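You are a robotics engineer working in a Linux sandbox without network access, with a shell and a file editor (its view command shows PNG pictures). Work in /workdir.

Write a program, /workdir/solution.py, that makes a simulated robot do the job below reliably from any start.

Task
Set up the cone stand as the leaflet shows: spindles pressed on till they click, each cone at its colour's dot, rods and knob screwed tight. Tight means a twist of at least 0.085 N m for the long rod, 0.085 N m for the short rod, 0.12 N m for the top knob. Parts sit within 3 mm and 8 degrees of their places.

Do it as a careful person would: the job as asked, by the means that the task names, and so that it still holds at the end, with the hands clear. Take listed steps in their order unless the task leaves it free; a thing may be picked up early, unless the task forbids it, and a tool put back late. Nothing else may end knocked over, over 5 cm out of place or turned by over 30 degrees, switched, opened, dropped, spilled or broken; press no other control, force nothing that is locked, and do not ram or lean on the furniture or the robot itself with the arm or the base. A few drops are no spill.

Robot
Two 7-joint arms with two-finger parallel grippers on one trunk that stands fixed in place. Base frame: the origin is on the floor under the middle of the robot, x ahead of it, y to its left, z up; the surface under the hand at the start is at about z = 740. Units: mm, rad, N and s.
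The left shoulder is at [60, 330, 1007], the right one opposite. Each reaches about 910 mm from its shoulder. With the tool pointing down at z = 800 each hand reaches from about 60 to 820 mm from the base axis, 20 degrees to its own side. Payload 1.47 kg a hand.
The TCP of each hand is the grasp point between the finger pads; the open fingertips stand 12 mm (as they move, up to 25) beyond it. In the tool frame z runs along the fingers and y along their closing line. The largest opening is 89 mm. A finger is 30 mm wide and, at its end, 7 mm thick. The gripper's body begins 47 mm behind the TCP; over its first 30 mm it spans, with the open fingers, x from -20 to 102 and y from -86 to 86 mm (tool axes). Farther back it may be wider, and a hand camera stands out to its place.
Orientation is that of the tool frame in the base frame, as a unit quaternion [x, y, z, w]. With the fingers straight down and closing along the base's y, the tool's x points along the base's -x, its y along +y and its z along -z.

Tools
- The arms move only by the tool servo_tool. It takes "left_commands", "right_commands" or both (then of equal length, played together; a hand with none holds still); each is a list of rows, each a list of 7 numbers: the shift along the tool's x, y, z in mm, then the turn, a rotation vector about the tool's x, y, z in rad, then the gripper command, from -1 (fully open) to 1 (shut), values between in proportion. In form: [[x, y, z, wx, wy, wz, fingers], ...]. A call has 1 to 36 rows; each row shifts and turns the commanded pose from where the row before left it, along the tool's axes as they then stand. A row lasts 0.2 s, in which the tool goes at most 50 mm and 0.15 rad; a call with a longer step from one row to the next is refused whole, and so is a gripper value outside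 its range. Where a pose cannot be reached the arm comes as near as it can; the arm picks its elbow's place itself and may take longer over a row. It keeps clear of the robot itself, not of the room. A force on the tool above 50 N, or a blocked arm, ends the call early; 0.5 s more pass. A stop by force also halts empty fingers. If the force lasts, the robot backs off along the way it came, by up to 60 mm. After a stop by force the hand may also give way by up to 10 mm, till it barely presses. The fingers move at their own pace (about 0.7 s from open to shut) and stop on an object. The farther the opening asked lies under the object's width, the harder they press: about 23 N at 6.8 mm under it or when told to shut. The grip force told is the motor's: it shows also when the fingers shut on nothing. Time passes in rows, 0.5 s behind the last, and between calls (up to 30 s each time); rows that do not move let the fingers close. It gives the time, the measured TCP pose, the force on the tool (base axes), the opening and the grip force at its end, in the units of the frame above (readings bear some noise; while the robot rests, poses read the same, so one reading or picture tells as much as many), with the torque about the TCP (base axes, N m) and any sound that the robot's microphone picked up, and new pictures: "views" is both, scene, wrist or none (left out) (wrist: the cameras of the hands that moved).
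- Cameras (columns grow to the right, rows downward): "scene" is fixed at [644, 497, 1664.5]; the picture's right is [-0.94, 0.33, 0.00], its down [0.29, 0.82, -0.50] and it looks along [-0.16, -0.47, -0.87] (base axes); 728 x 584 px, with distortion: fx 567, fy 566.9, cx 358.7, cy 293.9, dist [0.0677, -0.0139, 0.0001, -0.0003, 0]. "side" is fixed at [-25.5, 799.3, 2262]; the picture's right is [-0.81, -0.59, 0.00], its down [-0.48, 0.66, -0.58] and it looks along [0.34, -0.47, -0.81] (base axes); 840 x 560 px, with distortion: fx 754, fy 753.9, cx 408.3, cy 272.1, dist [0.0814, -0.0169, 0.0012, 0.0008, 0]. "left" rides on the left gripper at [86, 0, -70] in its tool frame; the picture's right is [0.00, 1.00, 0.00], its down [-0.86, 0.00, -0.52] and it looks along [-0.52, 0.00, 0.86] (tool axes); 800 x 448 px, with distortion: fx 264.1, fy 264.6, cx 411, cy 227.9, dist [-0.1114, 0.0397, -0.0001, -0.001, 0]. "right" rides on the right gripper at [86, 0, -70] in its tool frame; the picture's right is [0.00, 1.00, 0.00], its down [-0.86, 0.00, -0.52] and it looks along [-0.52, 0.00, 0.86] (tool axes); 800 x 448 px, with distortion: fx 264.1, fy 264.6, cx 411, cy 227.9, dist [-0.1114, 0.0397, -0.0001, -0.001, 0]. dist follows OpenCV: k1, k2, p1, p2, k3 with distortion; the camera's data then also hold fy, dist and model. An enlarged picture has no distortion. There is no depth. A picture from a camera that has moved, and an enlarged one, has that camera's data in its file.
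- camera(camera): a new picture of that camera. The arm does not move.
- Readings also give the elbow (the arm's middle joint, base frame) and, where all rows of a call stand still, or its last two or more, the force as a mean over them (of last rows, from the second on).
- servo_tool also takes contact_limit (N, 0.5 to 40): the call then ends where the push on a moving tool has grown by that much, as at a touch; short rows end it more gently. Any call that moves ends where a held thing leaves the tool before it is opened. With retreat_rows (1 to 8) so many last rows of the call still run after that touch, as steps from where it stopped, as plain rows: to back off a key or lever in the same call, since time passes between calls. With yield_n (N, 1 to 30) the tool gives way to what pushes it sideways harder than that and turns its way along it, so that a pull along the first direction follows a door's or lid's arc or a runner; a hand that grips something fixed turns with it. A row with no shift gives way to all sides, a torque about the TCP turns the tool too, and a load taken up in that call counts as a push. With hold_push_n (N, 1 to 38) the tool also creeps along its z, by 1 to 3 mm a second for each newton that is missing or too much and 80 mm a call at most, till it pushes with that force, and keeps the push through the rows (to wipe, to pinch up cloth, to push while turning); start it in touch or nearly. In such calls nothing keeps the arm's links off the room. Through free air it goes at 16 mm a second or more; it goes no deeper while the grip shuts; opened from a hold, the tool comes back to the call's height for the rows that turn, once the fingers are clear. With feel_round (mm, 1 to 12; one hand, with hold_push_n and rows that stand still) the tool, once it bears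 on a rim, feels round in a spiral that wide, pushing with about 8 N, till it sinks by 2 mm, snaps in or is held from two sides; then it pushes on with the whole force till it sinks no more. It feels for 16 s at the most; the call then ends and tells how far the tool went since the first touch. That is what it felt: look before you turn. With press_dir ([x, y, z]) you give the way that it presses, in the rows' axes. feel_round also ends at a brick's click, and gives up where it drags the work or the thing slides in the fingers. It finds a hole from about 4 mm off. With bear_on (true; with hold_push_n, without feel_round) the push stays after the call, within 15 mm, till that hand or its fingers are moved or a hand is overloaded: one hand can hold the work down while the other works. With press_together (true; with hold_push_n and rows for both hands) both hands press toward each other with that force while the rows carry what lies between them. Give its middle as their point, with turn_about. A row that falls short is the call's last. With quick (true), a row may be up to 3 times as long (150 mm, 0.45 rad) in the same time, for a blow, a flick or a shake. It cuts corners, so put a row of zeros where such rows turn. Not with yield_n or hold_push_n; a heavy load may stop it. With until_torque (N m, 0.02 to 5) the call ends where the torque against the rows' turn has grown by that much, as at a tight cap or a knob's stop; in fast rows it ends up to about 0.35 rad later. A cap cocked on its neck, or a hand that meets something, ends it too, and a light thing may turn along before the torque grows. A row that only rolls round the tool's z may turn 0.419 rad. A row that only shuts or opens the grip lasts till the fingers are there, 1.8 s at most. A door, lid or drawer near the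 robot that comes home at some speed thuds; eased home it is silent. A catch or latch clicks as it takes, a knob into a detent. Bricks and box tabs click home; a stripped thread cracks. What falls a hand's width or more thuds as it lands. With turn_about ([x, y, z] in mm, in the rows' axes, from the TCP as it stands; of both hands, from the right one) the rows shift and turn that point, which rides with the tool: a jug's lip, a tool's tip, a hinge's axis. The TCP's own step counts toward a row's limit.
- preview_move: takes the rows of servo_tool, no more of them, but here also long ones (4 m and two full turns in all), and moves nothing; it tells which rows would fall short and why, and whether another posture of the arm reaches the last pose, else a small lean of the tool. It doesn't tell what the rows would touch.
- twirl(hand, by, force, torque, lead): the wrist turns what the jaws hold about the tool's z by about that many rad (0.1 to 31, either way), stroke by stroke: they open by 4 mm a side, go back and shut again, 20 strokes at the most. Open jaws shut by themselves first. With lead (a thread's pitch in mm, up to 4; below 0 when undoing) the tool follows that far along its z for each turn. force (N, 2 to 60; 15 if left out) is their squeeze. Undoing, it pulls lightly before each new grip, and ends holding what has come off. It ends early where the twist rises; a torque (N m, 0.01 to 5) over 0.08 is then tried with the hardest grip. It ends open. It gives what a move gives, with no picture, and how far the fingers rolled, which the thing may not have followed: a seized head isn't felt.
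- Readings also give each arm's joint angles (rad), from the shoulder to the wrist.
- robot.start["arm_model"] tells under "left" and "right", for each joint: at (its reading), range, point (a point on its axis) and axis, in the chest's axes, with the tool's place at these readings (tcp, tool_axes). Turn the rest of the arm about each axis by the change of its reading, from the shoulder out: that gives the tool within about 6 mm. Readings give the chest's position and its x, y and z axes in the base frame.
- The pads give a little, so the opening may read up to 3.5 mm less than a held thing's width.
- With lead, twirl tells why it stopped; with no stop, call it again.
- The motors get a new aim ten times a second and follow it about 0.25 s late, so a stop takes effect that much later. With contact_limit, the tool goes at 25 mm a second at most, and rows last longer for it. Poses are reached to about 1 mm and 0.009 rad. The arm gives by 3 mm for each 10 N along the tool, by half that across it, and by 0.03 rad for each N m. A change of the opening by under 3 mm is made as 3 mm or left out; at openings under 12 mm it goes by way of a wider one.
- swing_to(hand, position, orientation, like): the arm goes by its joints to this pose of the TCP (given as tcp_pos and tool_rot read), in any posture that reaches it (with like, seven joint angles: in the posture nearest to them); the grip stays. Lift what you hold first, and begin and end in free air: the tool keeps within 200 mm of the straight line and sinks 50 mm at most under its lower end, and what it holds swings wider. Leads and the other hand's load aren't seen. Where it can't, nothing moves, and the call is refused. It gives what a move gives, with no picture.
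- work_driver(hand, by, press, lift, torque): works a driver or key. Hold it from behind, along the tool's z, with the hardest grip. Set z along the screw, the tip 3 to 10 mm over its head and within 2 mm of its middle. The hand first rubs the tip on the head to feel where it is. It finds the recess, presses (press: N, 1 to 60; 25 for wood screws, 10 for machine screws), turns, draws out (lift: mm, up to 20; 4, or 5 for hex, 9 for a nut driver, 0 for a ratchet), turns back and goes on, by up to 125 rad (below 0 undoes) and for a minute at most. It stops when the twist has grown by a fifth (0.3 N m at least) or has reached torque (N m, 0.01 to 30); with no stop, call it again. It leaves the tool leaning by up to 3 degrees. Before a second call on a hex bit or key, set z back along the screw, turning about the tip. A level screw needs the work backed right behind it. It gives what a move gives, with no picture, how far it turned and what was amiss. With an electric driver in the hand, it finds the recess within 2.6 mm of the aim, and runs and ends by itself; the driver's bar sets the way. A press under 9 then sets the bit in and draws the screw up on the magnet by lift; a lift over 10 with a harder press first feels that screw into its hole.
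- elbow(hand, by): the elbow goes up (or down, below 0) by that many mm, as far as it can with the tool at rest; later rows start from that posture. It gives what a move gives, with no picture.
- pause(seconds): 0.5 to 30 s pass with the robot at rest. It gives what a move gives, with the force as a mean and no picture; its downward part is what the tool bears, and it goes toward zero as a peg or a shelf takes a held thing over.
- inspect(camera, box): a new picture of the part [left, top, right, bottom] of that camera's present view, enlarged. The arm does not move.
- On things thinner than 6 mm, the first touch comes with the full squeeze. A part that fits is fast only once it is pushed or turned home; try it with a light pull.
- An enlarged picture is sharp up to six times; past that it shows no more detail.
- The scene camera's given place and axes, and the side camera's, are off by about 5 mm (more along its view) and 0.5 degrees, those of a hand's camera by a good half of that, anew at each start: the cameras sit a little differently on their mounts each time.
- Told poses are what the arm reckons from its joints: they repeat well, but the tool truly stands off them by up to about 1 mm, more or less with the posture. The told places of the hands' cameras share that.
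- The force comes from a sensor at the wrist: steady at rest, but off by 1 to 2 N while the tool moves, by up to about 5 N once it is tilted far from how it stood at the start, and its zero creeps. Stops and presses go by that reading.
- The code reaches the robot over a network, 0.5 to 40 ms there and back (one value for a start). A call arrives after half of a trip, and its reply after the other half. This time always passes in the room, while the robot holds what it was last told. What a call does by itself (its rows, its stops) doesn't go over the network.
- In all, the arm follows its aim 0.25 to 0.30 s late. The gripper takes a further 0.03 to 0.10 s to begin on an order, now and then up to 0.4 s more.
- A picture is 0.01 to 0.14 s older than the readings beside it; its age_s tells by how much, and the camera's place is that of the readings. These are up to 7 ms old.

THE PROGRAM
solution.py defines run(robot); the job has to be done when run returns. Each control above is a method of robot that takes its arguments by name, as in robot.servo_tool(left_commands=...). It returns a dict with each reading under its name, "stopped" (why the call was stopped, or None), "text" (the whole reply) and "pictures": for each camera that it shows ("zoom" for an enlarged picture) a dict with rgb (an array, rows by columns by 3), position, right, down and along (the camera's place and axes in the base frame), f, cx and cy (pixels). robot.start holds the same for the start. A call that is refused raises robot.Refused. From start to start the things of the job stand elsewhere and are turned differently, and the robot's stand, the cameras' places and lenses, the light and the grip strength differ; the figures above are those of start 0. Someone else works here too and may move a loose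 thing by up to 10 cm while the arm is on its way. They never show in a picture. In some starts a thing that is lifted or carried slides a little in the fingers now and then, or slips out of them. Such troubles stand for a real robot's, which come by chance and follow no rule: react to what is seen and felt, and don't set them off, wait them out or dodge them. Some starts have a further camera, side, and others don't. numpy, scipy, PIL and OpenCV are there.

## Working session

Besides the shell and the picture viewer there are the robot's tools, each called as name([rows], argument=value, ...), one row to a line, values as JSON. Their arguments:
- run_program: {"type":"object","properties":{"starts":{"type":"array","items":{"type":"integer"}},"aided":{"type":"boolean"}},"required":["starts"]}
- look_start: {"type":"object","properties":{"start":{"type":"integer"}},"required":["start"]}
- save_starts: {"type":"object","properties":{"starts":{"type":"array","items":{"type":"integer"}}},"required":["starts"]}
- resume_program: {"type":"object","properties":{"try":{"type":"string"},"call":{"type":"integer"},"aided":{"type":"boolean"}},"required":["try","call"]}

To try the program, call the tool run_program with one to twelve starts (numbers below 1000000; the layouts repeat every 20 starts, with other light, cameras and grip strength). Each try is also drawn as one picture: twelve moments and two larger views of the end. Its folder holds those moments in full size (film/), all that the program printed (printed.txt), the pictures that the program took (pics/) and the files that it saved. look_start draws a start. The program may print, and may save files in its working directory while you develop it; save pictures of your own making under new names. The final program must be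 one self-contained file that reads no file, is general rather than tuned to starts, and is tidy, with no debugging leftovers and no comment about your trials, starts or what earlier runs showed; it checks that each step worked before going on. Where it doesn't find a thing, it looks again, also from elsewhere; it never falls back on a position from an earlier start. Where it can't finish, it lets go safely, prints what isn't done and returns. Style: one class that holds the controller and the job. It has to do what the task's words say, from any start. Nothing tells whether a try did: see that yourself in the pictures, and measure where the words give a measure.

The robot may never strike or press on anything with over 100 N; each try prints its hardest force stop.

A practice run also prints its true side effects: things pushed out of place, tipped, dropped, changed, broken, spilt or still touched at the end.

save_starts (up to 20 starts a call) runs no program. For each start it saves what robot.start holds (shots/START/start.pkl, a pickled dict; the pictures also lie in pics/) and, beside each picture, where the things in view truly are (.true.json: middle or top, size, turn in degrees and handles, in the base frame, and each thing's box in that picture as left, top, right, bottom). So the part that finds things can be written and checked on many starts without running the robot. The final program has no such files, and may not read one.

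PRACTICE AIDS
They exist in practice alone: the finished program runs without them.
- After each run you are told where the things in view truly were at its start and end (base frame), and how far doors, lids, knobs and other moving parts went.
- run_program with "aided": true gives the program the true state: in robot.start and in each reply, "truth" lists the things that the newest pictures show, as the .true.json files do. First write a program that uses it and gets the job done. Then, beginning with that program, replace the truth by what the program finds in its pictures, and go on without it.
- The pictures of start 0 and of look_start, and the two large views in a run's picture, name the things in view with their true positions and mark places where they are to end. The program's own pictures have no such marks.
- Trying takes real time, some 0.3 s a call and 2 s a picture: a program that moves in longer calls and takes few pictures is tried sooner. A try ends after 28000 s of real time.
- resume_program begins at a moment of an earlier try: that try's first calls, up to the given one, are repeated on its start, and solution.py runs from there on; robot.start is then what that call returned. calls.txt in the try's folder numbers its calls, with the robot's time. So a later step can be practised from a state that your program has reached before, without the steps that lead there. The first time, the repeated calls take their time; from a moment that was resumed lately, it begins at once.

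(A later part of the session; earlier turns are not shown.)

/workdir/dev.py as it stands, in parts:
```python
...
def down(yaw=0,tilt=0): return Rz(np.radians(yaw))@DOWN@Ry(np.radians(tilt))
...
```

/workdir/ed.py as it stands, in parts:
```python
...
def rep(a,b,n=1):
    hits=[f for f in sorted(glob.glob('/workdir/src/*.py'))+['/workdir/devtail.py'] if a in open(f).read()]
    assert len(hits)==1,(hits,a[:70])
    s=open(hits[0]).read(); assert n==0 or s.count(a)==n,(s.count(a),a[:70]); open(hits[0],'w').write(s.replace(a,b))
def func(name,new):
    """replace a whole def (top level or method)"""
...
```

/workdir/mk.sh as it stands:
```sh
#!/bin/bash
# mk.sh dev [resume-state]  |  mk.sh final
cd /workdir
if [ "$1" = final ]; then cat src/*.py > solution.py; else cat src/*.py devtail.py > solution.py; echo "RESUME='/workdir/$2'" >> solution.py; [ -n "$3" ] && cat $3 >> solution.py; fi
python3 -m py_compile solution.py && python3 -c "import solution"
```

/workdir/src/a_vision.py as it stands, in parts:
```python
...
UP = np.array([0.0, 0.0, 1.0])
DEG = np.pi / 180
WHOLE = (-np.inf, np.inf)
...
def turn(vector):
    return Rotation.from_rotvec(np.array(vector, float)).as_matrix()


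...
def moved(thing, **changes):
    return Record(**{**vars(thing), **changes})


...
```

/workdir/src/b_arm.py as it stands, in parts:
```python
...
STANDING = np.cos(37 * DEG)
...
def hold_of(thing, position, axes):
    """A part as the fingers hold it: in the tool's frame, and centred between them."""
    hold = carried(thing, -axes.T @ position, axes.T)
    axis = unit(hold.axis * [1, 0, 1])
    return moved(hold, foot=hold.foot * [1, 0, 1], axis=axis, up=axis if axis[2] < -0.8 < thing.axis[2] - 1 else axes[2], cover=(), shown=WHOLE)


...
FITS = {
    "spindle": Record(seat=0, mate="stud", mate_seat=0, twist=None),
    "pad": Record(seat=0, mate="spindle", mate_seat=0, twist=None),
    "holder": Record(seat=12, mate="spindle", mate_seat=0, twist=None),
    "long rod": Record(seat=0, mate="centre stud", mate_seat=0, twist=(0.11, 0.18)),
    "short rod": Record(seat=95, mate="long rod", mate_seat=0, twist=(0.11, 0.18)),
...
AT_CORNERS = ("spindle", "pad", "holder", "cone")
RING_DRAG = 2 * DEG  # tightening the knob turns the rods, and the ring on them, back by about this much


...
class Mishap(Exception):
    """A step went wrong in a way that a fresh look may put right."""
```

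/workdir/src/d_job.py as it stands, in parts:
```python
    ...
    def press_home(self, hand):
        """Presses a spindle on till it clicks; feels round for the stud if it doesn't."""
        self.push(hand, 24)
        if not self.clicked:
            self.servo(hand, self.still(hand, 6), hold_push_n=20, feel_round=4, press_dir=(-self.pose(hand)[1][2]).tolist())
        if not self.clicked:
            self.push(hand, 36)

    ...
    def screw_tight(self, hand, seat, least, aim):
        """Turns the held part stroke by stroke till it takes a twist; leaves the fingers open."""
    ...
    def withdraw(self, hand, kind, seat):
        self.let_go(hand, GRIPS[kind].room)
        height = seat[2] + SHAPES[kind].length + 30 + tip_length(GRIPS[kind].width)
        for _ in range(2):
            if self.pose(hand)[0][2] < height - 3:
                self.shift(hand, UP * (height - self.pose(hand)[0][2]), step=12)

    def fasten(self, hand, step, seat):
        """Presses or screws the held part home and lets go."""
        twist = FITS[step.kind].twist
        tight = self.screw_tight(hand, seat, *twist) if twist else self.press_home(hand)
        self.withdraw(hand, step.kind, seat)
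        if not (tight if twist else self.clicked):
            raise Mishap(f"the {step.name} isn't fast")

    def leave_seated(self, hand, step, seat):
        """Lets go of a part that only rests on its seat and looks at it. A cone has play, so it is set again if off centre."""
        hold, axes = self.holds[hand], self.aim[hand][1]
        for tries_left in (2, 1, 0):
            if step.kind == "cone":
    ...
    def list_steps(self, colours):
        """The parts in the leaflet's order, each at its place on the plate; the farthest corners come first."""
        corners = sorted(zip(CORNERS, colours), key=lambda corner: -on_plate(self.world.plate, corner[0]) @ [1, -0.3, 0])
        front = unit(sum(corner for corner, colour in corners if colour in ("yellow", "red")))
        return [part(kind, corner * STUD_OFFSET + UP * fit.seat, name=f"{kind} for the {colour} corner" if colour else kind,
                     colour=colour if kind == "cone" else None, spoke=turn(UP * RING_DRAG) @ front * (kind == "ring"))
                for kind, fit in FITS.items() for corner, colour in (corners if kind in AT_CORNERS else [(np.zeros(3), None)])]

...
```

```bash
cd /workdir; sed -n 234,253p src/d_job.py; cat devtail.py; cat lg; cat ed.py; cat x.py; ls runs | tail -30
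```

```text
        world.loose = [seen if other is thing else other for other in world.loose]
        if abs(seen.axis[2]) < 0.995:
            cost, style = self.plan_pick(hand, seen, style.keywords.get("lean", 0) * (seen.axis[2] > STANDING))
            if cost == np.inf:
                raise Mishap(f"the {thing.kind} can't be gripped where it lies")
            grip = style(seen)
            self.set_jaws(hand, grip.room)
            self.travel(hand, hover_over(seen, grip), grip.axes)
        self.close_on(hand, seen, style(seen), approach(seen, style(seen)))
        world.loose = [other for other in world.loose if other is not seen]
        if "rod" in seen.kind and seen.axis[2] > STANDING and floor_at(world, seen.foot) < world.plate.foot[2]:
            world.pegs.append(part("stud", seen.foot))

    def hand_over(self, giver, lean):
        taker = OTHER[giver]
        pose, style = self.plan_handover(giver, lean)
        self.travel(giver, *pose)
        thing = self.in_hand(giver)
        grip = style(thing)
        self.set_jaws(taker, grip.room)


import pickle,time,zlib,traceback,sys,os
np.set_printoptions(precision=1,suppress=True,linewidth=200)
_settle=settle; _slid=has_slid; LIMIT=999; DROP=None; AGAIN=False
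class Stop(Exception): pass
class Dev(ConeStand):
    def __init__(s,robot):
        s.n=0; s.f=open('log.txt','w'); s.views=0; os.makedirs('v',exist_ok=True); os.makedirs('st',exist_ok=True); s.truth=None; s.t0=time.time(); s.count=0; s.again=False
        s.rng=np.random.default_rng(zlib.crc32(str(robot.start['left_joint angles']).encode())); s.dropped=set(); s.drop_in=None
        if robot.start['clock']>0:
            s.robot=robot; s.__dict__.update(pickle.load(open(RESUME,'rb'))); s.now=dict(robot.start); s.clicked=False; s.again=s.again or AGAIN
            if not hasattr(s.world,'easel'): s.world.easel=np.vstack([easel_points(w,740) for w in s.world.walls])
            for k in ('pegs','blocked'): vars(s.world).setdefault(k,[])
            for t in s.world.loose+list(s.world.plate.parts)+s.steps+[s.world.plate]+s.world.mistaken: vars(t).setdefault('shown',WHOLE); vars(t).setdefault('play',0.)
        else: super().__init__(robot)
        global settle,has_slid
        def logged(views,thing,play,hinge=None):
            r=_settle(views,thing,play,hinge)
            if len(views)<3 and hasattr(views[0],'id'):
                s.log('  settle',thing.kind,[v.id for v in views],'play',play,'d',r.foot-thing.foot,'axis',np.round(r.axis,2).tolist(),'score %.2f'%r.score,r.colour or '')
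                pickle.dump(([v.id for v in views],thing,r,play),open(f'v/fit{views[-1].id:03d}.pkl','wb'))
            return r
        settle=logged
    def log(s,*a): print(*a,file=s.f,flush=True)
    def call(s,tool,**k):
        try: r=super().call(tool,**k)
        except s.robot.Refused as e: s.log('REFUSED',tool,str(e)[:200]); raise
        s.n+=1
        if 'truth' in r and tool in('inspect','camera'): s.truth=r['truth']
        for h in [h for h in SIDES if h+'_commands' in k or k.get('hand')==h]:
            ex=[l[:200 if tool=='twirl' else 48] for l in r['text'].split('\n') if l and not l.startswith(('left_','right_','clock','chest')) and 'joints allow' not in l]
            opt=[f'{a[:4]}={b}' for a,b in k.items() if a in('contact_limit','hold_push_n','feel_round','until_torque')]
            s.log(s.n,tool[:5],h[0],r[h+'_tcp_pos'],'F',r[h+'_ft_force'],'Tz',r[h+'_ft_torque'][2],'o',r[h+'_opening'],'j',np.round(r[h+'_joint angles'],1).tolist() if tool=='swing_to' else r[h+'_joint angles'][6],'t',round(r['clock']),*opt,*ex)
        return r
    def view_of(s,hand,picture,opening,fix):
        v=super().view_of(hand,picture,opening,fix); s.views+=1; v.id=s.views
        pic=dict(picture); pic['rgb']=cv2.imencode('.png',picture['rgb'])[1]
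        pickle.dump((hand,pic,opening,fix,s.white[hand],s.holds[hand],s.truth,s.n),open(f'v/{v.id:03d}.pkl','wb'))
        hold=s.holds[hand]
        if hold and s.truth:
            th=carried(hold,v.position,v.axes); T=[e for e in s.truth if hold.kind in e['name'].split()[-1] and np.linalg.norm(middle(th)-e['centre'])<40]
            for e in T: s.log('  HOLD',v.id,hold.kind,'true-believed (tool)',v.axes.T@(e['centre']-middle(th)),'tilt',e['tilt'],round(angle(th.axis,UP)/DEG))
        return v
    def snapshot(s,again):
        pickle.dump({**{k:getattr(s,k) for k in 'lens fix white jaws aim holds world steps n views'.split()},'again':again},open(f'st/{s.n}.pkl','wb'))
    def fit(s,step,resting):
        if s.again: s.again=False; raise Mishap('resumed')
        if step.name!=getattr(s,'last',None): s.count+=1; s.last=step.name
        if s.count>LIMIT: raise Stop
        s.snapshot(False); s.log('=====',s.n,step.name,'real %.0f'%(time.time()-s.t0),'RESTING %s'%(resting.foot-s.seat_of(step)) if resting else '')
        try: super().fit(step,resting)
        except ValueError: s.log('!!!!! MISHAP',traceback.format_exc()); raise
    def sight_seat(s,hand,step):
        if DROP and DROP(s,step) and step.name not in s.dropped: s.dropped.add(step.name); s.drop_in=int(s.rng.integers(0,3))
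        try: return super().sight_seat(hand,step)
        finally: s.drop_in=None
    def swing_arm(s,hand,stop):
        if s.drop_in is not None and s.holds[hand]:
            s.drop_in-=1
            if s.drop_in<0:
                s.drop_in=None; p,A=s.pose(hand); d=A.T@(stop[0]-p); n=int(np.linalg.norm(d)/25)+1; k=int(s.rng.integers(0,n)); j=s.jaws[hand]; o=1-2*(s.opening(hand)+7)/FULL_OPENING
                s.log('  FORCED DROP',s.holds[hand].kind); s.call('servo_tool',views='none',**{hand+'_commands':[[*map(float,d/n),0,0,0,j if i<k else o] for i in range(n)]}); s.aim[hand]=s.pose(hand)
                s.servo(hand,s.still(hand,1))
        super().swing_arm(hand,stop)
    def plan_fetch(s,step):
        p=super().plan_fetch(step); s.log('  plan',p.picker,p.hand,p.thing.foot,np.round(p.thing.axis,2).tolist(),'cost %.1f'%p.cost,{k:round(float(v),2) for k,v in p.style.keywords.items()},'lean',round(p.lean/DEG),p.direct); return p
    def survey(s,*a):
        s.log('===== survey',s.n); super().survey(*a); s.log('  plate',s.world.plate.foot,'%.3f'%s.world.plate.yaw,'trays',len(s.world.trays),'walls',len(s.world.walls))
        for t in s.world.loose: s.log('   ',t.kind,t.colour or '',t.foot,np.round(t.axis,2).tolist(),'%.2f'%t.score,t.play or '')
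    def recover(s,step):
        s.snapshot(True); s.log('===== recover',s.n)
        try: return super().recover(step)
        except ValueError: s.log('!!!!! MISHAP',traceback.format_exc()); raise
    def plan_route(s,h,p,A):
        r=super().plan_route(h,p,A)
        if r[1]>2: s.log('  SHORTFALL %.1f'%r[1],h,s.pose(h)[0],p)
        return r
    def put_down(s,h): s.log('  put_down'); super().put_down(h)
    def lower(s,h,seat,e): r=super().lower(h,seat,e); s.log('  rise %.1f'%s.rise_over(h,seat), 'xy',(s.in_hand(h).foot-seat)[:2]); return r
_init=Mishap.__init__
def run(robot):
    d=Dev(robot)
    Mishap.__init__=lambda e,*a:(d.log('!!!!! MISHAP',d.n,*a),_init(e,*a))[1]
    try: d.run()
    except Stop: pass
    except Exception: print(traceback.format_exc()[-700:])
    print('calls',d.n,'views',d.views,'real %.0f'%(time.time()-d.t0))
#!/bin/bash
# lg run [from] [to] : log lines between call numbers, compact
awk -v a=${2:-0} -v b=${3:-99999} '$1~/^[0-9]+$/{n=$1} n>=a&&n<=b' /workdir/runs/$1/log.txt | sed -E 's/stopped in row/STOP/; s/, /,/g' | cut -c1-${W:-170}
import glob
def rep(a,b,n=1):
    hits=[f for f in sorted(glob.glob('/workdir/src/*.py'))+['/workdir/devtail.py'] if a in open(f).read()]
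    assert len(hits)==1,(hits,a[:70])
    s=open(hits[0]).read(); assert n==0 or s.count(a)==n,(s.count(a),a[:70]); open(hits[0],'w').write(s.replace(a,b))
def func(name,new):
    """replace a whole def (top level or method)"""
    import re
    for f in sorted(glob.glob('/workdir/src/*.py')):
        s=open(f).read(); m=re.search(r'^( *)def '+name+r'\(',s,re.M)
        if m:
            ind=len(m.group(1)); rest=s[m.end():]; e=re.search(r'\n+(?= {0,%d}[^ \n])'%ind,rest)
            end=m.end()+(e.start() if e else len(rest.rstrip('\n')))
            open(f,'w').write(s[:m.start()]+new.strip('\n')+s[end:]); return
    raise KeyError(name)
def run(robot):
    for t in (0.22,0.26,0.3,0.35,0.4,0.5):
        r=robot.twirl(hand="right", by=2.0, force=40, torque=t, lead=1.0)
        print(t,[l for l in r['text'].split('\n') if not l.startswith(('left_','right_','clock','chest'))])
        if 'crack' in r['text']: break
017_start10
017_start4
018_start0
018_start1
019_start2
019_start3
019_start4
019_start5
019_start6
019_start7
020_start7
021_start2
022_start10
022_start11
022_start12
022_start13
022_start14
022_start15
022_start8
022_start9
023_start8
024_start8
025_start10
025_start12
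025_start14
025_start16
025_start17
025_start18
025_start19
025_start9
```

```bash
cd /workdir; cat > e.py <<'EOF'
from ed import *
rep('''    """A part as the fingers hold it: in the tool's frame, and centred between them."""''','''    """A part as the fingers hold it: in the tool's frame, and centred between them. `up` is its upright when put down."""''')
rep('''    return moved(hold, foot=hold.foot * [1, 0, 1], axis=axis, up=axis if axis[2] < -0.8 < thing.axis[2] - 1 else axes[2], cover=(), shown=WHOLE)''',
'''    from_top = axis[2] < -STANDING
    return moved(hold, foot=hold.foot * [1, 0, 1], axis=axis, up=axis if from_top else axes[2], cover=(), shown=WHOLE)''')
rep('''RING_DRAG = 2 * DEG  # tightening the knob turns the rods, and the ring on them, back by about this much
''','')
rep('''spoke=turn(UP * RING_DRAG) @ front * (kind == "ring"))''','''spoke=front * (kind == "ring"))''')
func('fasten','''
    def fasten(self, hand, step, seat):
        """Screws or presses the held part home and lets go. A spindle may click only as the fingers free it."""
        twist, tight = FITS[step.kind].twist, False
        if twist:
            tight = self.screw_tight(hand, seat, *twist)
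        else:
            self.press_home(hand)
        self.withdraw(hand, step.kind, seat)
        if not (tight if twist else self.clicked):
            raise Mishap(f"the {step.name} isn't fast")
''')
EOF
python3 e.py; ./mk.sh dev; cat end.py; W=150 ./lg 025_start9 | grep -n "ring" | head
```

```text
"""end.py runs... : true end state from the logged views (aided runs)"""
import sys,glob,pickle,numpy as np
for run in sys.argv[1:]:
    T={}
    for f in sorted(glob.glob(f'/workdir/runs/{run}/v/[0-9]*.pkl'))[-9:]:
        for e in pickle.load(open(f,'rb'))[6] or []: T[e['name'] if 'thread' in e['name'] or 'base' in e['name'] else None]=e
    b=T.get('cone stand base')
    if not b: continue
    yaw=np.radians((b['yaw']+45)%90-45) if 'yaw' in b else print(b); c,s=np.cos(yaw),np.sin(yaw); out=[]
    for n,e in T.items():
        if n and 'thread' in n:
            d=np.array(e['centre'])-b['centre']; l=np.array([c*d[0]+s*d[1],-s*d[0]+c*d[1]])
            out.append(f"{n.split()[0] if 'ring' not in n else 'ring'} {np.linalg.norm(abs(l)-(0 if 'ring' in n else 49.2)):.1f}/{d[2]:.0f}/{e['tilt']}"+(f" yaw {(e['yaw']-b['yaw']+60)%120-60:.0f}" if 'ring' in n else ''))
    print(run,*out,sep='  ')
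70:    ring  [ 350.4 -355.7  745.9] [-0.0,-0.0,1.0] 0.90 
886:===== 927 ring real 1767 
893:  settle ring [121] play 0.0 d [0.  0.5 0. ] axis [-0.0,0.0,1.0] score 0.92 
902:  HOLD 122 ring true-believed (tool) [ 0.3 -0.7 -0.7] tilt 0 0
903:  HOLD 123 ring true-believed (tool) [ 0.3 -0.7 -0.6] tilt 0 0
912:  settle ring [124] play 0 d [-0.  -0.3  0. ] axis [-0.0,-0.0,1.0] score 0.82 
```

run_program(starts=[12,14,19,0,5,8], aided=true)

```text
start 12: the program ran to its end; ended at 1686 s after 1294 calls; force stops 0; side effects: none; picture: runs/026_start12/film.png
truly, at the start (base frame, mm): cone stand base middle [659.0, -87.0, 752.0], turned -93.0 degrees; cone pad middle [494.0, 309.0, 750.0], turned -88.0 degrees; cone holder middle [574.0, 312.0, 763.0], turned -88.0 degrees; yellow thread cone middle [797.0, -404.0, 787.0], turned 168.0 degrees; cone pad middle [497.0, 231.0, 750.0], turned -88.0 degrees; cone holder middle [743.0, 264.0, 757.0], turned 70.0 degrees; red thread cone middle [629.0, -251.0, 793.0], turned 36.0 degrees; cone pad middle [499.0, 153.0, 750.0], turned -88.0 degrees; cone holder middle [568.0, 264.0, 763.0], turned 95.0 degrees; green thread cone middle [656.0, -497.0, 793.0], turned -92.0 degrees; cone pad middle [501.0, 75.0, 750.0], turned -88.0 degrees; cone holder middle [604.0, 88.0, 763.0], turned 46.0 degrees; blue thread cone middle [728.0, -313.0, 787.0], turned 133.0 degrees; thread guide ring middle [513.0, -445.0, 755.0], turned -92.0 degrees; cone spindle middle [644.0, 314.0, 775.0], turned -88.0 degrees; cone spindle middle [741.0, 178.0, 746.0], turned -19.0 degrees
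truly, at the end (base frame, mm): cone stand base middle [657.0, -85.0, 752.0], turned -92.0 degrees; cone pad middle [609.0, -35.0, 758.0], turned 2.0 degrees; cone holder middle [606.0, -133.0, 783.0], turned -66.0 degrees; yellow thread cone middle [610.0, -35.0, 810.0], turned -162.0 degrees; cone pad middle [708.0, -39.0, 758.0], turned -69.0 degrees; cone holder middle [708.0, -39.0, 783.0], turned 59.0 degrees; red thread cone middle [606.0, -132.0, 810.0], turned 36.0 degrees; cone pad middle [704.0, -136.0, 758.0], turned -68.0 degrees; cone holder middle [610.0, -35.0, 783.0], turned 67.0 degrees; green thread cone middle [709.0, -39.0, 810.0], turned 178.0 degrees; cone pad middle [606.0, -133.0, 758.0], turned -157.0 degrees; cone holder middle [704.0, -136.0, 783.0], turned 59.0 degrees; blue thread cone middle [705.0, -135.0, 810.0], turned -126.0 degrees; thread guide ring middle [657.0, -85.0, 920.0], turned -80.0 degrees; cone spindle middle [708.0, -38.0, 783.0], turned -102.0 degrees; cone spindle middle [704.0, -136.0, 783.0], turned 99.0 degrees
Trouble: the holder isn't where it was.
Trouble: the holder slipped out of the fingers.
The cone stand is set up.
calls 1294 views 185 real 1075

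start 14: the program ran to its end; ended at 1280 s after 1017 calls; force stops 0; side effects: none; picture: runs/026_start14/film.png
truly, at the start (base frame, mm): cone stand base middle [498.0, -125.0, 752.0], turned -88.0 degrees; cone pad middle [349.0, 267.0, 750.0], turned -91.0 degrees; cone holder middle [429.0, 265.0, 763.0], turned -91.0 degrees; yellow thread cone middle [601.0, -453.0, 787.0], turned -165.0 degrees; cone pad middle [347.0, 189.0, 750.0], turned -91.0 degrees; cone holder middle [428.0, 94.0, 763.0], turned 81.0 degrees; red thread cone middle [572.0, -284.0, 787.0], turned -101.0 degrees; cone pad middle [345.0, 111.0, 750.0], turned -91.0 degrees; cone holder middle [599.0, 95.0, 757.0], turned 110.0 degrees; green thread cone middle [465.0, -547.0, 793.0], turned -88.0 degrees; cone pad middle [344.0, 33.0, 750.0], turned -91.0 degrees; cone holder middle [424.0, 31.0, 763.0], turned -91.0 degrees; blue thread cone middle [660.0, -363.0, 787.0], turned -176.0 degrees; thread guide ring middle [318.0, -505.0, 755.0], turned -88.0 degrees; cone spindle middle [499.0, 263.0, 775.0], turned -91.0 degrees; cone spindle middle [623.0, 227.0, 746.0], turned 132.0 degrees
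truly, at the end (base frame, mm): cone stand base middle [497.0, -125.0, 752.0], turned -88.0 degrees; cone pad middle [447.0, -76.0, 758.0], turned -50.0 degrees; cone holder middle [447.0, -78.0, 783.0], turned -133.0 degrees; yellow thread cone middle [448.0, -79.0, 810.0], turned -165.0 degrees; cone pad middle [545.0, -74.0, 758.0], turned -69.0 degrees; cone holder middle [547.0, -172.0, 783.0], turned 50.0 degrees; red thread cone middle [451.0, -175.0, 810.0], turned -101.0 degrees; cone pad middle [548.0, -172.0, 758.0], turned -72.0 degrees; cone holder middle [450.0, -176.0, 783.0], turned 91.0 degrees; green thread cone middle [543.0, -76.0, 810.0], turned -153.0 degrees; cone pad middle [450.0, -176.0, 758.0], turned -161.0 degrees; cone holder middle [544.0, -75.0, 783.0], turned -87.0 degrees; blue thread cone middle [548.0, -172.0, 810.0], turned -77.0 degrees; thread guide ring middle [497.0, -125.0, 920.0], turned -89.0 degrees; cone spindle middle [545.0, -75.0, 783.0], turned -117.0 degrees; cone spindle middle [548.0, -172.0, 783.0], turned 124.0 degrees
The cone stand is set up.
calls 1017 views 123 real 850

start 19: the program ran to its end; ended at 1860 s after 1517 calls; force stops 1, the hardest at 67 N; side effects: none; picture: runs/026_start19/film.png
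truly, at the start (base frame, mm): cone stand base middle [556.0, -77.0, 752.0], turned -86.0 degrees; cone pad middle [399.0, 316.0, 750.0], turned -92.0 degrees; cone holder middle [460.0, 333.0, 763.0], turned -83.0 degrees; yellow thread cone middle [583.0, -392.0, 793.0], turned -178.0 degrees; cone pad middle [397.0, 238.0, 750.0], turned -92.0 degrees; cone holder middle [626.0, 150.0, 757.0], turned -1.0 degrees; red thread cone middle [607.0, -237.0, 793.0], turned -90.0 degrees; cone pad middle [394.0, 160.0, 750.0], turned -92.0 degrees; cone holder middle [456.0, 238.0, 763.0], turned 1.0 degrees; green thread cone middle [589.0, -465.0, 793.0], turned 179.0 degrees; cone pad middle [392.0, 82.0, 750.0], turned -92.0 degrees; cone holder middle [458.0, 126.0, 763.0], turned -82.0 degrees; blue thread cone middle [576.0, -306.0, 793.0], turned 178.0 degrees; thread guide ring middle [464.0, -425.0, 755.0], turned -90.0 degrees; cone spindle middle [539.0, 322.0, 754.0], turned 85.0 degrees; cone spindle middle [529.0, 264.0, 752.0], turned 89.0 degrees
truly, at the end (base frame, mm): cone stand base middle [516.0, -35.0, 752.0], turned -71.0 degrees; cone pad middle [453.0, -4.0, 758.0], turned -113.0 degrees; cone holder middle [453.0, -4.0, 783.0], turned -100.0 degrees; yellow thread cone middle [452.0, -3.0, 810.0], turned -161.0 degrees; cone pad middle [545.0, 28.0, 758.0], turned -51.0 degrees; cone holder middle [545.0, 28.0, 783.0], turned 2.0 degrees; red thread cone middle [566.0, -142.0, 768.0], turned -113.0 degrees; cone pad middle [578.0, -64.0, 758.0], turned -60.0 degrees; cone holder middle [486.0, -97.0, 783.0], turned -24.0 degrees; green thread cone middle [544.0, 29.0, 810.0], turned 122.0 degrees; cone pad middle [485.0, -97.0, 758.0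], turned -175.0 degrees; cone holder middle [578.0, -64.0, 783.0], turned -98.0 degrees; blue thread cone middle [578.0, -62.0, 810.0], turned -98.0 degrees; thread guide ring middle [516.0, -34.0, 920.0], turned -68.0 degrees; cone spindle middle [486.0, -97.0, 783.0], turned 128.0 degrees; cone spindle middle [546.0, 28.0, 783.0], turned 122.0 degrees
Trouble: the fingers missed the pad.
Trouble: the ring slipped out of the fingers.
Trouble: the knob slid in the fingers.
Trouble: the knob slipped out of the fingers.
The cone stand is set up.
calls 1517 views 219 real 1169

start 0: the program ran to its end; ended at 1603 s after 1287 calls; force stops 0; side effects: none; picture: runs/026_start0/film.png
truly, at the start (base frame, mm): cone stand base middle [599.0, -34.0, 752.0], turned -95.0 degrees; cone pad middle [455.0, 362.0, 750.0], turned -90.0 degrees; cone holder middle [546.0, 343.0, 763.0], turned -60.0 degrees; yellow thread cone middle [594.0, -368.0, 793.0], turned -83.0 degrees; cone pad middle [455.0, 284.0, 750.0], turned -90.0 degrees; cone holder middle [527.0, 237.0, 763.0], turned 81.0 degrees; red thread cone middle [702.0, -190.0, 787.0], turned 34.0 degrees; cone pad middle [455.0, 206.0, 750.0], turned -90.0 degrees; cone holder middle [716.0, 301.0, 757.0], turned -12.0 degrees; green thread cone middle [614.0, -452.0, 793.0], turned 95.0 degrees; cone pad middle [455.0, 128.0, 750.0], turned -90.0 degrees; cone holder middle [562.0, 114.0, 763.0], turned 15.0 degrees; blue thread cone middle [819.0, -307.0, 787.0], turned 77.0 degrees; thread guide ring middle [454.0, -416.0, 755.0], turned -83.0 degrees; cone spindle middle [605.0, 362.0, 775.0], turned -90.0 degrees; cone spindle middle [635.0, 233.0, 753.0], turned -164.0 degrees
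truly, at the end (base frame, mm): cone stand base middle [599.0, -34.0, 752.0], turned -95.0 degrees; cone pad middle [554.0, 18.0, 758.0], turned 150.0 degrees; cone holder middle [546.0, -79.0, 783.0], turned -100.0 degrees; yellow thread cone middle [554.0, 19.0, 810.0], turned -74.0 degrees; cone pad middle [653.0, 11.0, 758.0], turned -60.0 degrees; cone holder middle [652.0, 11.0, 783.0], turned 61.0 degrees; red thread cone middle [546.0, -78.0, 810.0], turned 77.0 degrees; cone pad middle [644.0, -87.0, 758.0], turned -70.0 degrees; cone holder middle [555.0, 19.0, 783.0], turned -82.0 degrees; green thread cone middle [652.0, 11.0, 810.0], turned 25.0 degrees; cone pad middle [547.0, -79.0, 758.0], turned -150.0 degrees; cone holder middle [644.0, -86.0, 783.0], turned -5.0 degrees; blue thread cone middle [644.0, -86.0, 810.0], turned 137.0 degrees; thread guide ring middle [599.0, -34.0, 920.0], turned -95.0 degrees; cone spindle middle [652.0, 11.0, 783.0], turned -120.0 degrees; cone spindle middle [554.0, 19.0, 783.0], turned 117.0 degrees
Trouble: the pad isn't where it was.
Trouble: the cone slipped out of the fingers.
The cone stand is set up.
calls 1287 views 185 real 1032

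start 5: the program ran to its end; ended at 1822 s after 1459 calls; force stops 0; side effects: none; picture: runs/026_start5/film.png
truly, at the start (base frame, mm): cone stand base middle [508.0, 6.0, 752.0], turned -90.0 degrees; cone pad middle [332.0, 421.0, 750.0], turned -94.0 degrees; cone holder middle [412.0, 416.0, 763.0], turned -94.0 degrees; yellow thread cone middle [517.0, -304.0, 793.0], turned -90.0 degrees; cone pad middle [327.0, 344.0, 750.0], turned -94.0 degrees; cone holder middle [581.0, 377.0, 757.0], turned -138.0 degrees; red thread cone middle [622.0, -175.0, 787.0], turned -23.0 degrees; cone pad middle [321.0, 266.0, 750.0], turned -94.0 degrees; cone holder middle [398.0, 334.0, 763.0], turned -8.0 degrees; green thread cone middle [517.0, -382.0, 793.0], turned -90.0 degrees; cone pad middle [305.0, 186.0, 750.0], turned 54.0 degrees; cone holder middle [382.0, 199.0, 763.0], turned -53.0 degrees; blue thread cone middle [495.0, -231.0, 793.0], turned 5.0 degrees; thread guide ring middle [393.0, -348.0, 755.0], turned 80.0 degrees; cone spindle middle [482.0, 411.0, 775.0], turned -94.0 degrees; cone spindle middle [621.0, 298.0, 746.0], turned 91.0 degrees
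truly, at the end (base frame, mm): cone stand base middle [508.0, 5.0, 752.0], turned -90.0 degrees; cone pad middle [459.0, -44.0, 758.0], turned 25.0 degrees; cone holder middle [460.0, -45.0, 783.0], turned -145.0 degrees; yellow thread cone middle [460.0, 53.0, 810.0], turned -100.0 degrees; cone pad middle [557.0, 54.0, 758.0], turned -125.0 degrees; cone holder middle [557.0, 53.0, 783.0], turned -178.0 degrees; red thread cone middle [459.0, -45.0, 810.0], turned -33.0 degrees; cone pad middle [557.0, -44.0, 758.0], turned -136.0 degrees; cone holder middle [459.0, 53.0, 783.0], turned -39.0 degrees; green thread cone middle [557.0, 53.0, 810.0], turned -179.0 degrees; cone pad middle [459.0, 54.0, 758.0], turned 94.0 degrees; cone holder middle [558.0, -45.0, 783.0], turned -82.0 degrees; blue thread cone middle [558.0, -45.0, 810.0], turned 95.0 degrees; thread guide ring middle [508.0, 4.0, 920.0], turned 150.0 degrees; cone spindle middle [557.0, 54.0, 783.0], turned -136.0 degrees; cone spindle middle [459.0, -45.0, 783.0], turned -39.0 degrees
Trouble: the spindle slipped out of the fingers.
Trouble: the spindle slipped out of the fingers.
Trouble: the knob slid in the fingers.
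The cone stand is set up.
calls 1459 views 213 real 1125

start 8: the program ran to its end; ended at 1542 s after 1185 calls; force stops 0; side effects: none; picture: runs/026_start8/film.png
truly, at the start (base frame, mm): cone stand base middle [596.0, -135.0, 752.0], turned -89.0 degrees; cone pad middle [444.0, 278.0, 750.0], turned -96.0 degrees; cone holder middle [551.0, 259.0, 763.0], turned 102.0 degrees; yellow thread cone middle [618.0, -463.0, 793.0], turned -83.0 degrees; cone pad middle [436.0, 200.0, 750.0], turned -96.0 degrees; cone holder middle [694.0, 240.0, 757.0], turned -78.0 degrees; red thread cone middle [600.0, -308.0, 793.0], turned -83.0 degrees; cone pad middle [427.0, 123.0, 750.0], turned -96.0 degrees; cone holder middle [587.0, 180.0, 763.0], turned -171.0 degrees; green thread cone middle [627.0, -541.0, 793.0], turned -83.0 degrees; cone pad middle [419.0, 45.0, 750.0], turned -96.0 degrees; cone holder middle [516.0, 19.0, 763.0], turned 45.0 degrees; blue thread cone middle [609.0, -386.0, 793.0], turned -83.0 degrees; thread guide ring middle [478.0, -511.0, 755.0], turned -83.0 degrees; cone spindle middle [613.0, 260.0, 752.0], turned -161.0 degrees; cone spindle middle [514.0, 189.0, 752.0], turned 165.0 degrees
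truly, at the end (base frame, mm): cone stand base middle [595.0, -135.0, 752.0], turned -89.0 degrees; cone pad middle [544.0, -87.0, 758.0], turned 144.0 degrees; cone holder middle [545.0, -88.0, 783.0], turned 82.0 degrees; yellow thread cone middle [545.0, -87.0, 810.0], turned -83.0 degrees; cone pad middle [643.0, -85.0, 758.0], turned -76.0 degrees; cone holder middle [547.0, -185.0, 783.0], turned -117.0 degrees; red thread cone middle [548.0, -185.0, 810.0], turned -74.0 degrees; cone pad middle [644.0, -183.0, 758.0], turned -87.0 degrees; cone holder middle [643.0, -86.0, 783.0], turned 168.0 degrees; green thread cone middle [644.0, -86.0, 810.0], turned -163.0 degrees; cone pad middle [547.0, -185.0, 758.0], turned -156.0 degrees; cone holder middle [645.0, -183.0, 783.0], turned 16.0 degrees; blue thread cone middle [645.0, -184.0, 810.0], turned 26.0 degrees; thread guide ring middle [595.0, -135.0, 920.0], turned -89.0 degrees; cone spindle middle [547.0, -185.0, 783.0], turned 170.0 degrees; cone spindle middle [645.0, -183.0, 783.0], turned 83.0 degrees
Trouble: the holder isn't where it was.
The cone stand is set up.
calls 1185 views 158 real 953
```

```bash
cd /workdir; python3 end.py 026_start{12,14,19,0,5,8}; W=170 ./lg 026_start19 | grep -E "=====|MISHAP|REFUSED|put_down|SHORTFALL|force" | tail -50
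```

```text
026_start12  yellow 1.0/58/0  red 0.5/58/0  green 1.8/58/0  blue 1.0/58/0  ring 0.0/168/0 yaw 1
026_start14  yellow 2.4/58/0  red 1.7/58/0  green 2.4/58/0  blue 0.5/58/0  ring 0.0/168/0 yaw -1
026_start19  yellow 2.1/58/0  red 35.3/71/48  green 2.9/58/0  blue 2.6/58/0  ring 1.4/168/0 yaw 5
026_start0  yellow 0.4/58/0  red 0.8/58/0  green 0.4/58/0  blue 1.3/58/0  ring 0.0/168/0 yaw 0
026_start5  yellow 1.7/58/0  red 0.8/58/0  green 1.2/58/0  blue 1.1/58/0  ring 1.0/168/0 yaw 0
026_start8  yellow 1.3/58/0  red 1.3/58/0  green 1.2/58/0  blue 0.7/58/0  ring 0.0/168/0 yaw 0
638 servo l [503.8,-31.4,778.9] F [-0.6,0.0,0.4] Tz -0.02 o 52.1 j -0.009 t 745 cont=4 STOP 19 (left hand): the force on the 
===== 641 holder for the blue corner real 453 
671 servo r [609.3,-121.6,807.0] F [0.6,0.4,1.0] Tz -0.02 o 28.8 j 0.012 t 787 cont=4 STOP 16 (right hand): the force on the
===== 674 holder for the green corner real 475 
700 servo l [601.4,-24.7,806.3] F [-1.0,0.3,0.8] Tz -0.01 o 29.1 j 0.068 t 827 cont=4 STOP 16 (left hand): the force on the 
===== 703 holder for the red corner real 502 
726 servo l [510.2,-129.5,807.4] F [-0.6,-0.2,0.7] Tz -0.01 o 29.1 j -0.066 t 860 cont=4 STOP 16 (left hand): the force on the 
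===== 729 holder for the yellow corner real 526 
754 servo l [503.9,-32.7,852.2] F [-1.3,-0.4,-0.2] Tz -0.02 o 28.5 j -0.007 t 894 cont=4 STOP 6 (left hand): the force on the t
755 servo l [504.1,-32.5,851.5] F [-1.0,-0.2,-0.2] Tz -0.02 o 28.5 j -0.007 t 896 cont=4 STOP 2 (left hand): the force on the t
756 servo l [503.5,-32.2,808.7] F [-0.7,0.9,0.5] Tz -0.01 o 28.5 j -0.005 t 898 cont=4 STOP 12 (left hand): the force on the 
===== 759 long rod real 552 
786 servo r [556.1,-77.0,857.5] F [-0.2,0.3,0.6] Tz -0.02 o 17.7 j -0.049 t 935 cont=4 STOP 6 (right hand): the force on the 
787 servo r [556.1,-77.0,857.5] F [-0.1,0.4,0.2] Tz -0.02 o 17.7 j -0.047 t 936 cont=4 STOP 2 (right hand): the force on the 
788 servo r [556.1,-77.0,857.5] F [0.1,0.5,0.6] Tz -0.02 o 17.7 j -0.047 t 937 cont=4 STOP 2 (right hand): the force on the 
790 servo r [555.2,-77.3,855.6] F [3.9,1.6,-3.8] Tz -0.02 o 17.7 j -0.042 t 955 cont=4 STOP 2 (right hand): the force on the 
===== 854 short rod real 666 
881 servo l [553.8,-77.1,918.5] F [2.1,-2.4,-0.3] Tz -0.02 o 17.7 j -0.009 t 1095 cont=4 STOP 7 (left hand): the force on the t
===== 947 cone for the blue corner real 756 
974 servo r [608.7,-122.5,847.4] F [-0.2,0.7,0.6] Tz 0.0 o 38.4 j -1.025 t 1231 cont=4 STOP 17 (right hand): the force on the
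979 servo r [607.4,-122.5,847.2] F [0.1,0.6,0.5] Tz -0.01 o 38.4 j -1.035 t 1235 cont=4 STOP 2 (right hand): the force on the 
===== 982 cone for the green corner real 782 
1008 servo r [601.6,-24.8,847.1] F [-0.1,0.7,0.9] Tz -0.01 o 38.4 j 2.255 t 1274 cont=4 STOP 17 (right hand): the force on the
1013 servo r [600.7,-24.7,847.1] F [-0.3,0.7,0.6] Tz -0.02 o 38.4 j 2.26 t 1278 cont=4 STOP 2 (right hand): the force on the 
1026 servo r [601.0,-25.2,847.0] F [-0.5,0.6,0.7] Tz -0.01 o 38.4 j 2.251 t 1293 cont=4 STOP 2 (right hand): the force on the 
===== 1029 cone for the red corner real 817 
1052 servo r [509.9,-130.7,846.9] F [-0.5,0.3,0.6] Tz -0.01 o 38.1 j 0.251 t 1327 cont=4 STOP 17 (right hand): the force on the
1057 servo r [509.1,-130.4,846.9] F [-0.4,0.4,0.4] Tz -0.01 o 38.1 j 0.258 t 1331 cont=4 STOP 2 (right hand): the force on the 
===== 1060 cone for the yellow corner real 840 
1083 servo r [502.8,-32.0,847.7] F [-0.9,0.2,0.6] Tz -0.02 o 37.5 j 0.768 t 1366 cont=4 STOP 17 (right hand): the force on the
1088 servo r [503.0,-32.5,847.6] F [-0.5,0.6,0.7] Tz -0.01 o 37.5 j 0.761 t 1370 cont=4 STOP 2 (right hand): the force on the 
===== 1091 ring real 862 
!!!!! MISHAP 1104 the ring slipped out of the fingers
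===== recover 1104
===== survey 1117
===== 1234 ring real 936 
===== 1260 knob real 956 
1285 servo r [555.1,-77.4,964.7] F [-0.7,0.5,1.5] Tz 0.02 o 27.6 j -0.052 t 1587 cont=4 STOP 6 (right hand): the force on the 
1286 servo r [555.4,-77.4,964.6] F [-1.1,0.4,1.4] Tz 0.01 o 27.6 j -0.054 t 1588 cont=4 STOP 3 (right hand): the force on the 
1287 servo r [555.3,-77.3,964.6] F [-1.0,0.5,1.2] Tz 0.01 o 27.6 j -0.052 t 1589 cont=4 STOP 3 (right hand): the force on the 
1289 servo r [554.8,-78.2,964.4] F [-0.6,1.4,1.2] Tz 0.0 o 27.6 j -0.052 t 1596 cont=4 STOP 3 (right hand): the force on the 
1290 servo r [554.8,-78.3,964.4] F [-0.3,1.9,1.1] Tz 0.0 o 27.6 j -0.054 t 1598 cont=4 STOP 3 (right hand): the force on the 
1291 servo r [554.9,-78.1,964.4] F [-0.8,1.6,1.2] Tz 0.01 o 27.6 j -0.052 t 1598 cont=4 STOP 3 (right hand): the force on the 
!!!!! MISHAP 1295 the knob slid in the fingers
===== recover 1295
  put_down
!!!!! MISHAP 1298 the knob slipped out of the fingers
===== recover 1298
===== survey 1309
===== 1431 knob real 1061 RESTING [ 1.1 -1.1  4.9]
```

View /workdir/runs/026_start19/film.png

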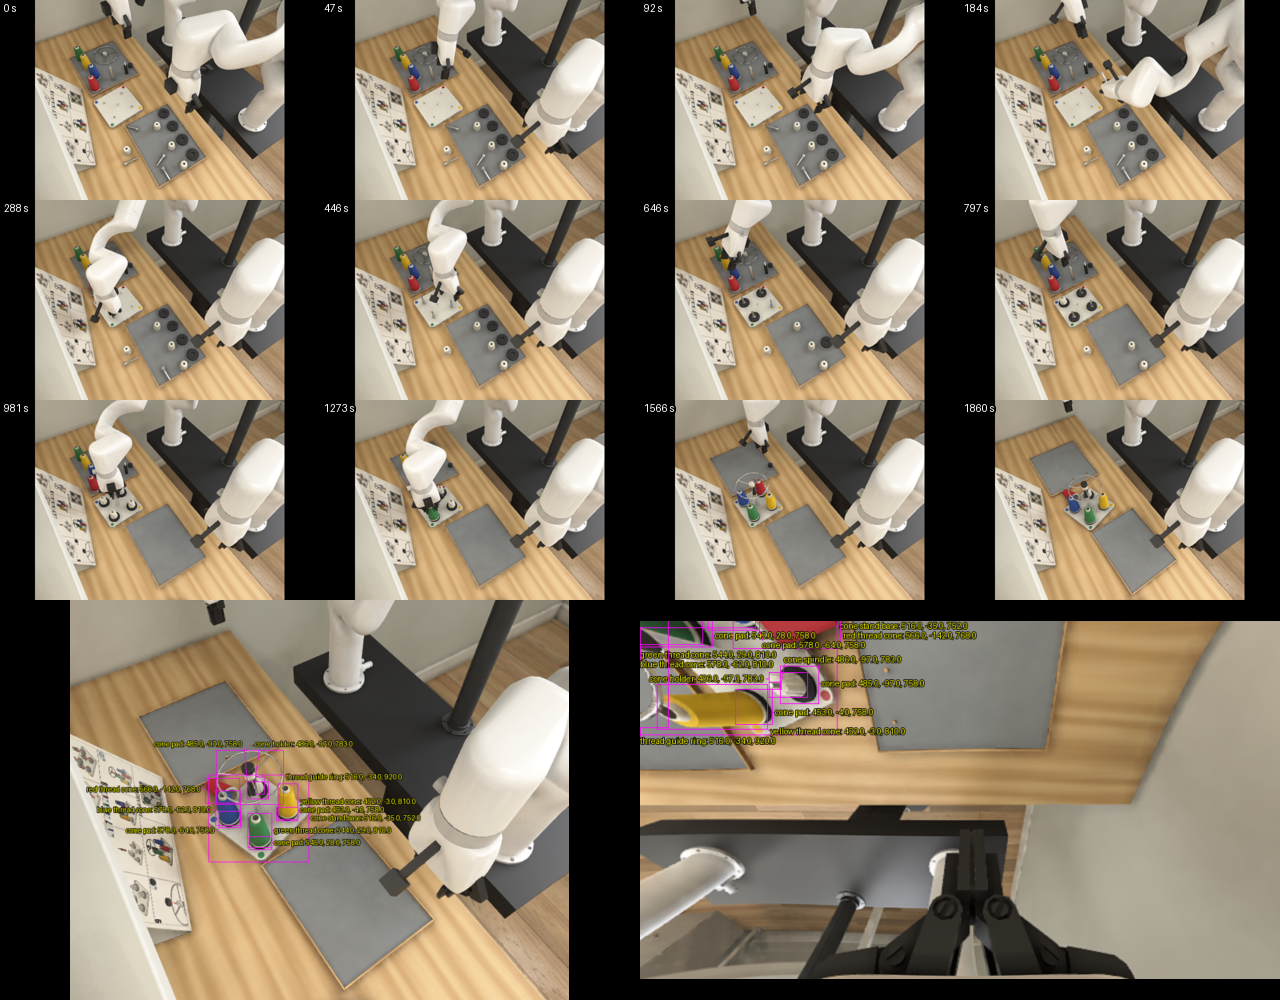

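```bash
cd /workdir; W=190 ./lg 026_start19 1268 1312
```

```text
1269 servo r [382.8,-271.3,826.6] F [-0.6,1.3,0.6] Tz 0.01 o 46.5 j 0.005 t 1568
  settle knob [185,186] play 3.0 d [ 0.4 -0.  -0. ] axis [-0.01,0.0,1.0] score 0.78 
1270 servo r [382.0,-270.7,826.4] F [-0.6,1.2,0.8] Tz 0.0 o 46.5 j 0.007 t 1569
1271 servo r [381.3,-271.6,826.8] F [-0.9,1.2,1.0] Tz 0.0 o 46.5 j 0.005 t 1570
1272 servo r [382.1,-270.6,826.6] F [-0.9,1.3,0.9] Tz -0.01 o 46.5 j 0.016 t 1570
1273 servo r [382.9,-270.7,773.8] F [-0.9,0.6,2.7] Tz 0.01 o 46.5 j 0.019 t 1574 cont=5
1274 servo r [383.1,-270.2,775.2] F [-1.4,3.0,5.3] Tz -0.03 o 27.6 j 0.009 t 1575
1275 servo r [383.2,-271.1,803.7] F [-1.0,1.1,0.7] Tz 0.0 o 27.6 j 0.009 t 1576
1276 swing r [383.5,-271.0,874.2] F [-0.9,0.8,0.8] Tz 0.0 o 27.6 j [0.2,-0.3,0.0,2.7,0.0,0.8,0.0] t 1577
1277 swing r [457.0,-181.8,930.9] F [-1.0,0.5,0.7] Tz 0.0 o 27.6 j [0.3,-0.1,0.1,2.3,0.0,1.0,-0.0] t 1579
1278 swing r [530.5,-91.7,987.5] F [-0.9,0.9,0.4] Tz 0.0 o 27.6 j [0.5,0.2,0.0,1.8,0.0,1.2,-0.1] t 1581
  settle short rod [188] play 0 d [-0.1 -0.1  0. ] axis [0.0,-0.0,1.0] score 0.52 
1282 servo r [555.8,-77.0,979.6] F [-1.0,0.7,0.6] Tz -0.01 o 27.6 j -0.054 t 1583
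1283 servo r [556.3,-76.3,979.5] F [-1.0,0.4,0.9] Tz -0.01 o 27.6 j -0.038 t 1584
1284 servo r [555.2,-76.9,979.5] F [-0.7,0.8,0.7] Tz 0.0 o 27.6 j -0.052 t 1585
1285 servo r [555.1,-77.4,964.7] F [-0.7,0.5,1.5] Tz 0.02 o 27.6 j -0.052 t 1587 cont=4 STOP 6 (right hand): the force on the 
1286 servo r [555.4,-77.4,964.6] F [-1.1,0.4,1.4] Tz 0.01 o 27.6 j -0.054 t 1588 cont=4 STOP 3 (right hand): the force on the 
1287 servo r [555.3,-77.3,964.6] F [-1.0,0.5,1.2] Tz 0.01 o 27.6 j -0.052 t 1589 cont=4 STOP 3 (right hand): the force on the 
  rise 7.2 xy [-0.2 -0.2]
1288 servo r [554.7,-78.2,964.4] F [0.0,1.6,1.3] Tz 0.0 o 27.6 j -0.051 t 1595 hold=8 feel=4 the right tool went since the first touch: [-1.0 STOP 3 (right hand): it sank and bears
1289 servo r [554.8,-78.2,964.4] F [-0.6,1.4,1.2] Tz 0.0 o 27.6 j -0.052 t 1596 cont=4 STOP 3 (right hand): the force on the 
1290 servo r [554.8,-78.3,964.4] F [-0.3,1.9,1.1] Tz 0.0 o 27.6 j -0.054 t 1598 cont=4 STOP 3 (right hand): the force on the 
1291 servo r [554.9,-78.1,964.4] F [-0.8,1.6,1.2] Tz 0.01 o 27.6 j -0.052 t 1598 cont=4 STOP 3 (right hand): the force on the 
  rise 7.0 xy [-0.1 -0.6]
1292 servo r [553.1,-79.5,973.2] F [-1.2,0.6,-22.4] Tz -0.01 o 27.6 j -0.047 t 1600
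1293 swing r [529.4,-91.6,982.9] F [-2.1,-0.2,-19.5] Tz 0.02 o 27.6 j [0.4,0.2,0.0,1.8,-0.0,1.2,-0.0] t 1601
!!!!! MISHAP 1295 the knob slid in the fingers
===== recover 1295
  put_down
1296 swing r [500.9,2.0,986.7] F [2.4,-9.3,19.0] Tz -0.06 o 25.1 j [0.6,0.2,0.0,1.7,-0.0,1.2,-0.1] t 1604
1297 swing r [465.1,112.8,984.4] F [7.4,8.2,35.3] Tz -0.15 o 18.3 j [0.8,0.4,0.0,1.5,-0.0,1.2,-0.2] t 1605
1298 swing r [462.4,128.4,991.5] F [-2.4,0.9,-0.6] Tz -0.03 o 0.0 j [0.8,0.4,0.0,1.5,0.0,1.2,-0.2] t 1606 stops so far: 1,the hardest at 67 N stopped (right hand): the force on the tool pass
!!!!! MISHAP 1298 the knob slipped out of the fingers
===== recover 1298
1299 swing r [462.3,128.2,994.0] F [-0.6,1.2,0.9] Tz -0.03 o 0.0 j [0.8,0.4,0.0,1.5,0.0,1.2,-0.2] t 1607 stops so far: 1,the hardest at 67 N
1300 swing r [468.7,12.1,1015.4] F [-0.8,0.9,0.8] Tz -0.03 o 0.0 j [0.8,0.0,-0.1,1.9,-0.1,1.0,0.2] t 1609 stops so far: 1,the hardest at 67 N
1301 swing r [475.8,-105.9,1035.4] F [-0.6,0.4,0.9] Tz -0.05 o 0.0 j [0.5,-0.3,0.0,2.2,-0.1,0.8,0.6] t 1610 stops so far: 1,the hardest at 67 N
1304 swing r [424.1,-55.2,1037.8] F [-0.4,0.9,1.3] Tz -0.06 o 0.0 j [0.7,-0.4,-0.0,2.5,-0.3,0.6,1.0] t 1613 stops so far: 1,the hardest at 67 N
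1307 swing r [423.9,-10.6,1037.7] F [-1.0,0.8,1.7] Tz -0.02 o 0.0 j [0.9,-0.1,0.0,2.1,-0.6,1.1,1.1] t 1616 stops so far: 1,the hardest at 67 N
  settle knob [191,192] play 1.5 d [ 0.1 -0.1  0.9] axis [0.01,-0.0,1.0] score 0.80 
===== survey 1309
1310 swing r [415.9,-130.9,1045.0] F [-0.8,0.4,1.4] Tz 0.01 o 0.0 j [0.7,-0.4,0.0,2.3,-0.4,1.1,0.7] t 1618 stops so far: 1,the hardest at 67 N
1311 swing r [407.3,-250.4,1053.0] F [-0.8,0.6,1.1] Tz 0.0 o 0.0 j [0.3,-0.5,0.0,2.3,-0.1,1.2,0.2] t 1620 stops so far: 1,the hardest at 67 N
1312 swing r [400.0,-370.4,1060.2] F [-0.9,0.6,1.0] Tz 0.0 o 0.0 j [-0.1,-0.5,-0.0,2.2,-0.0,1.4,-0.1] t 1621 stops so far: 1,the hardest at 67 N
```

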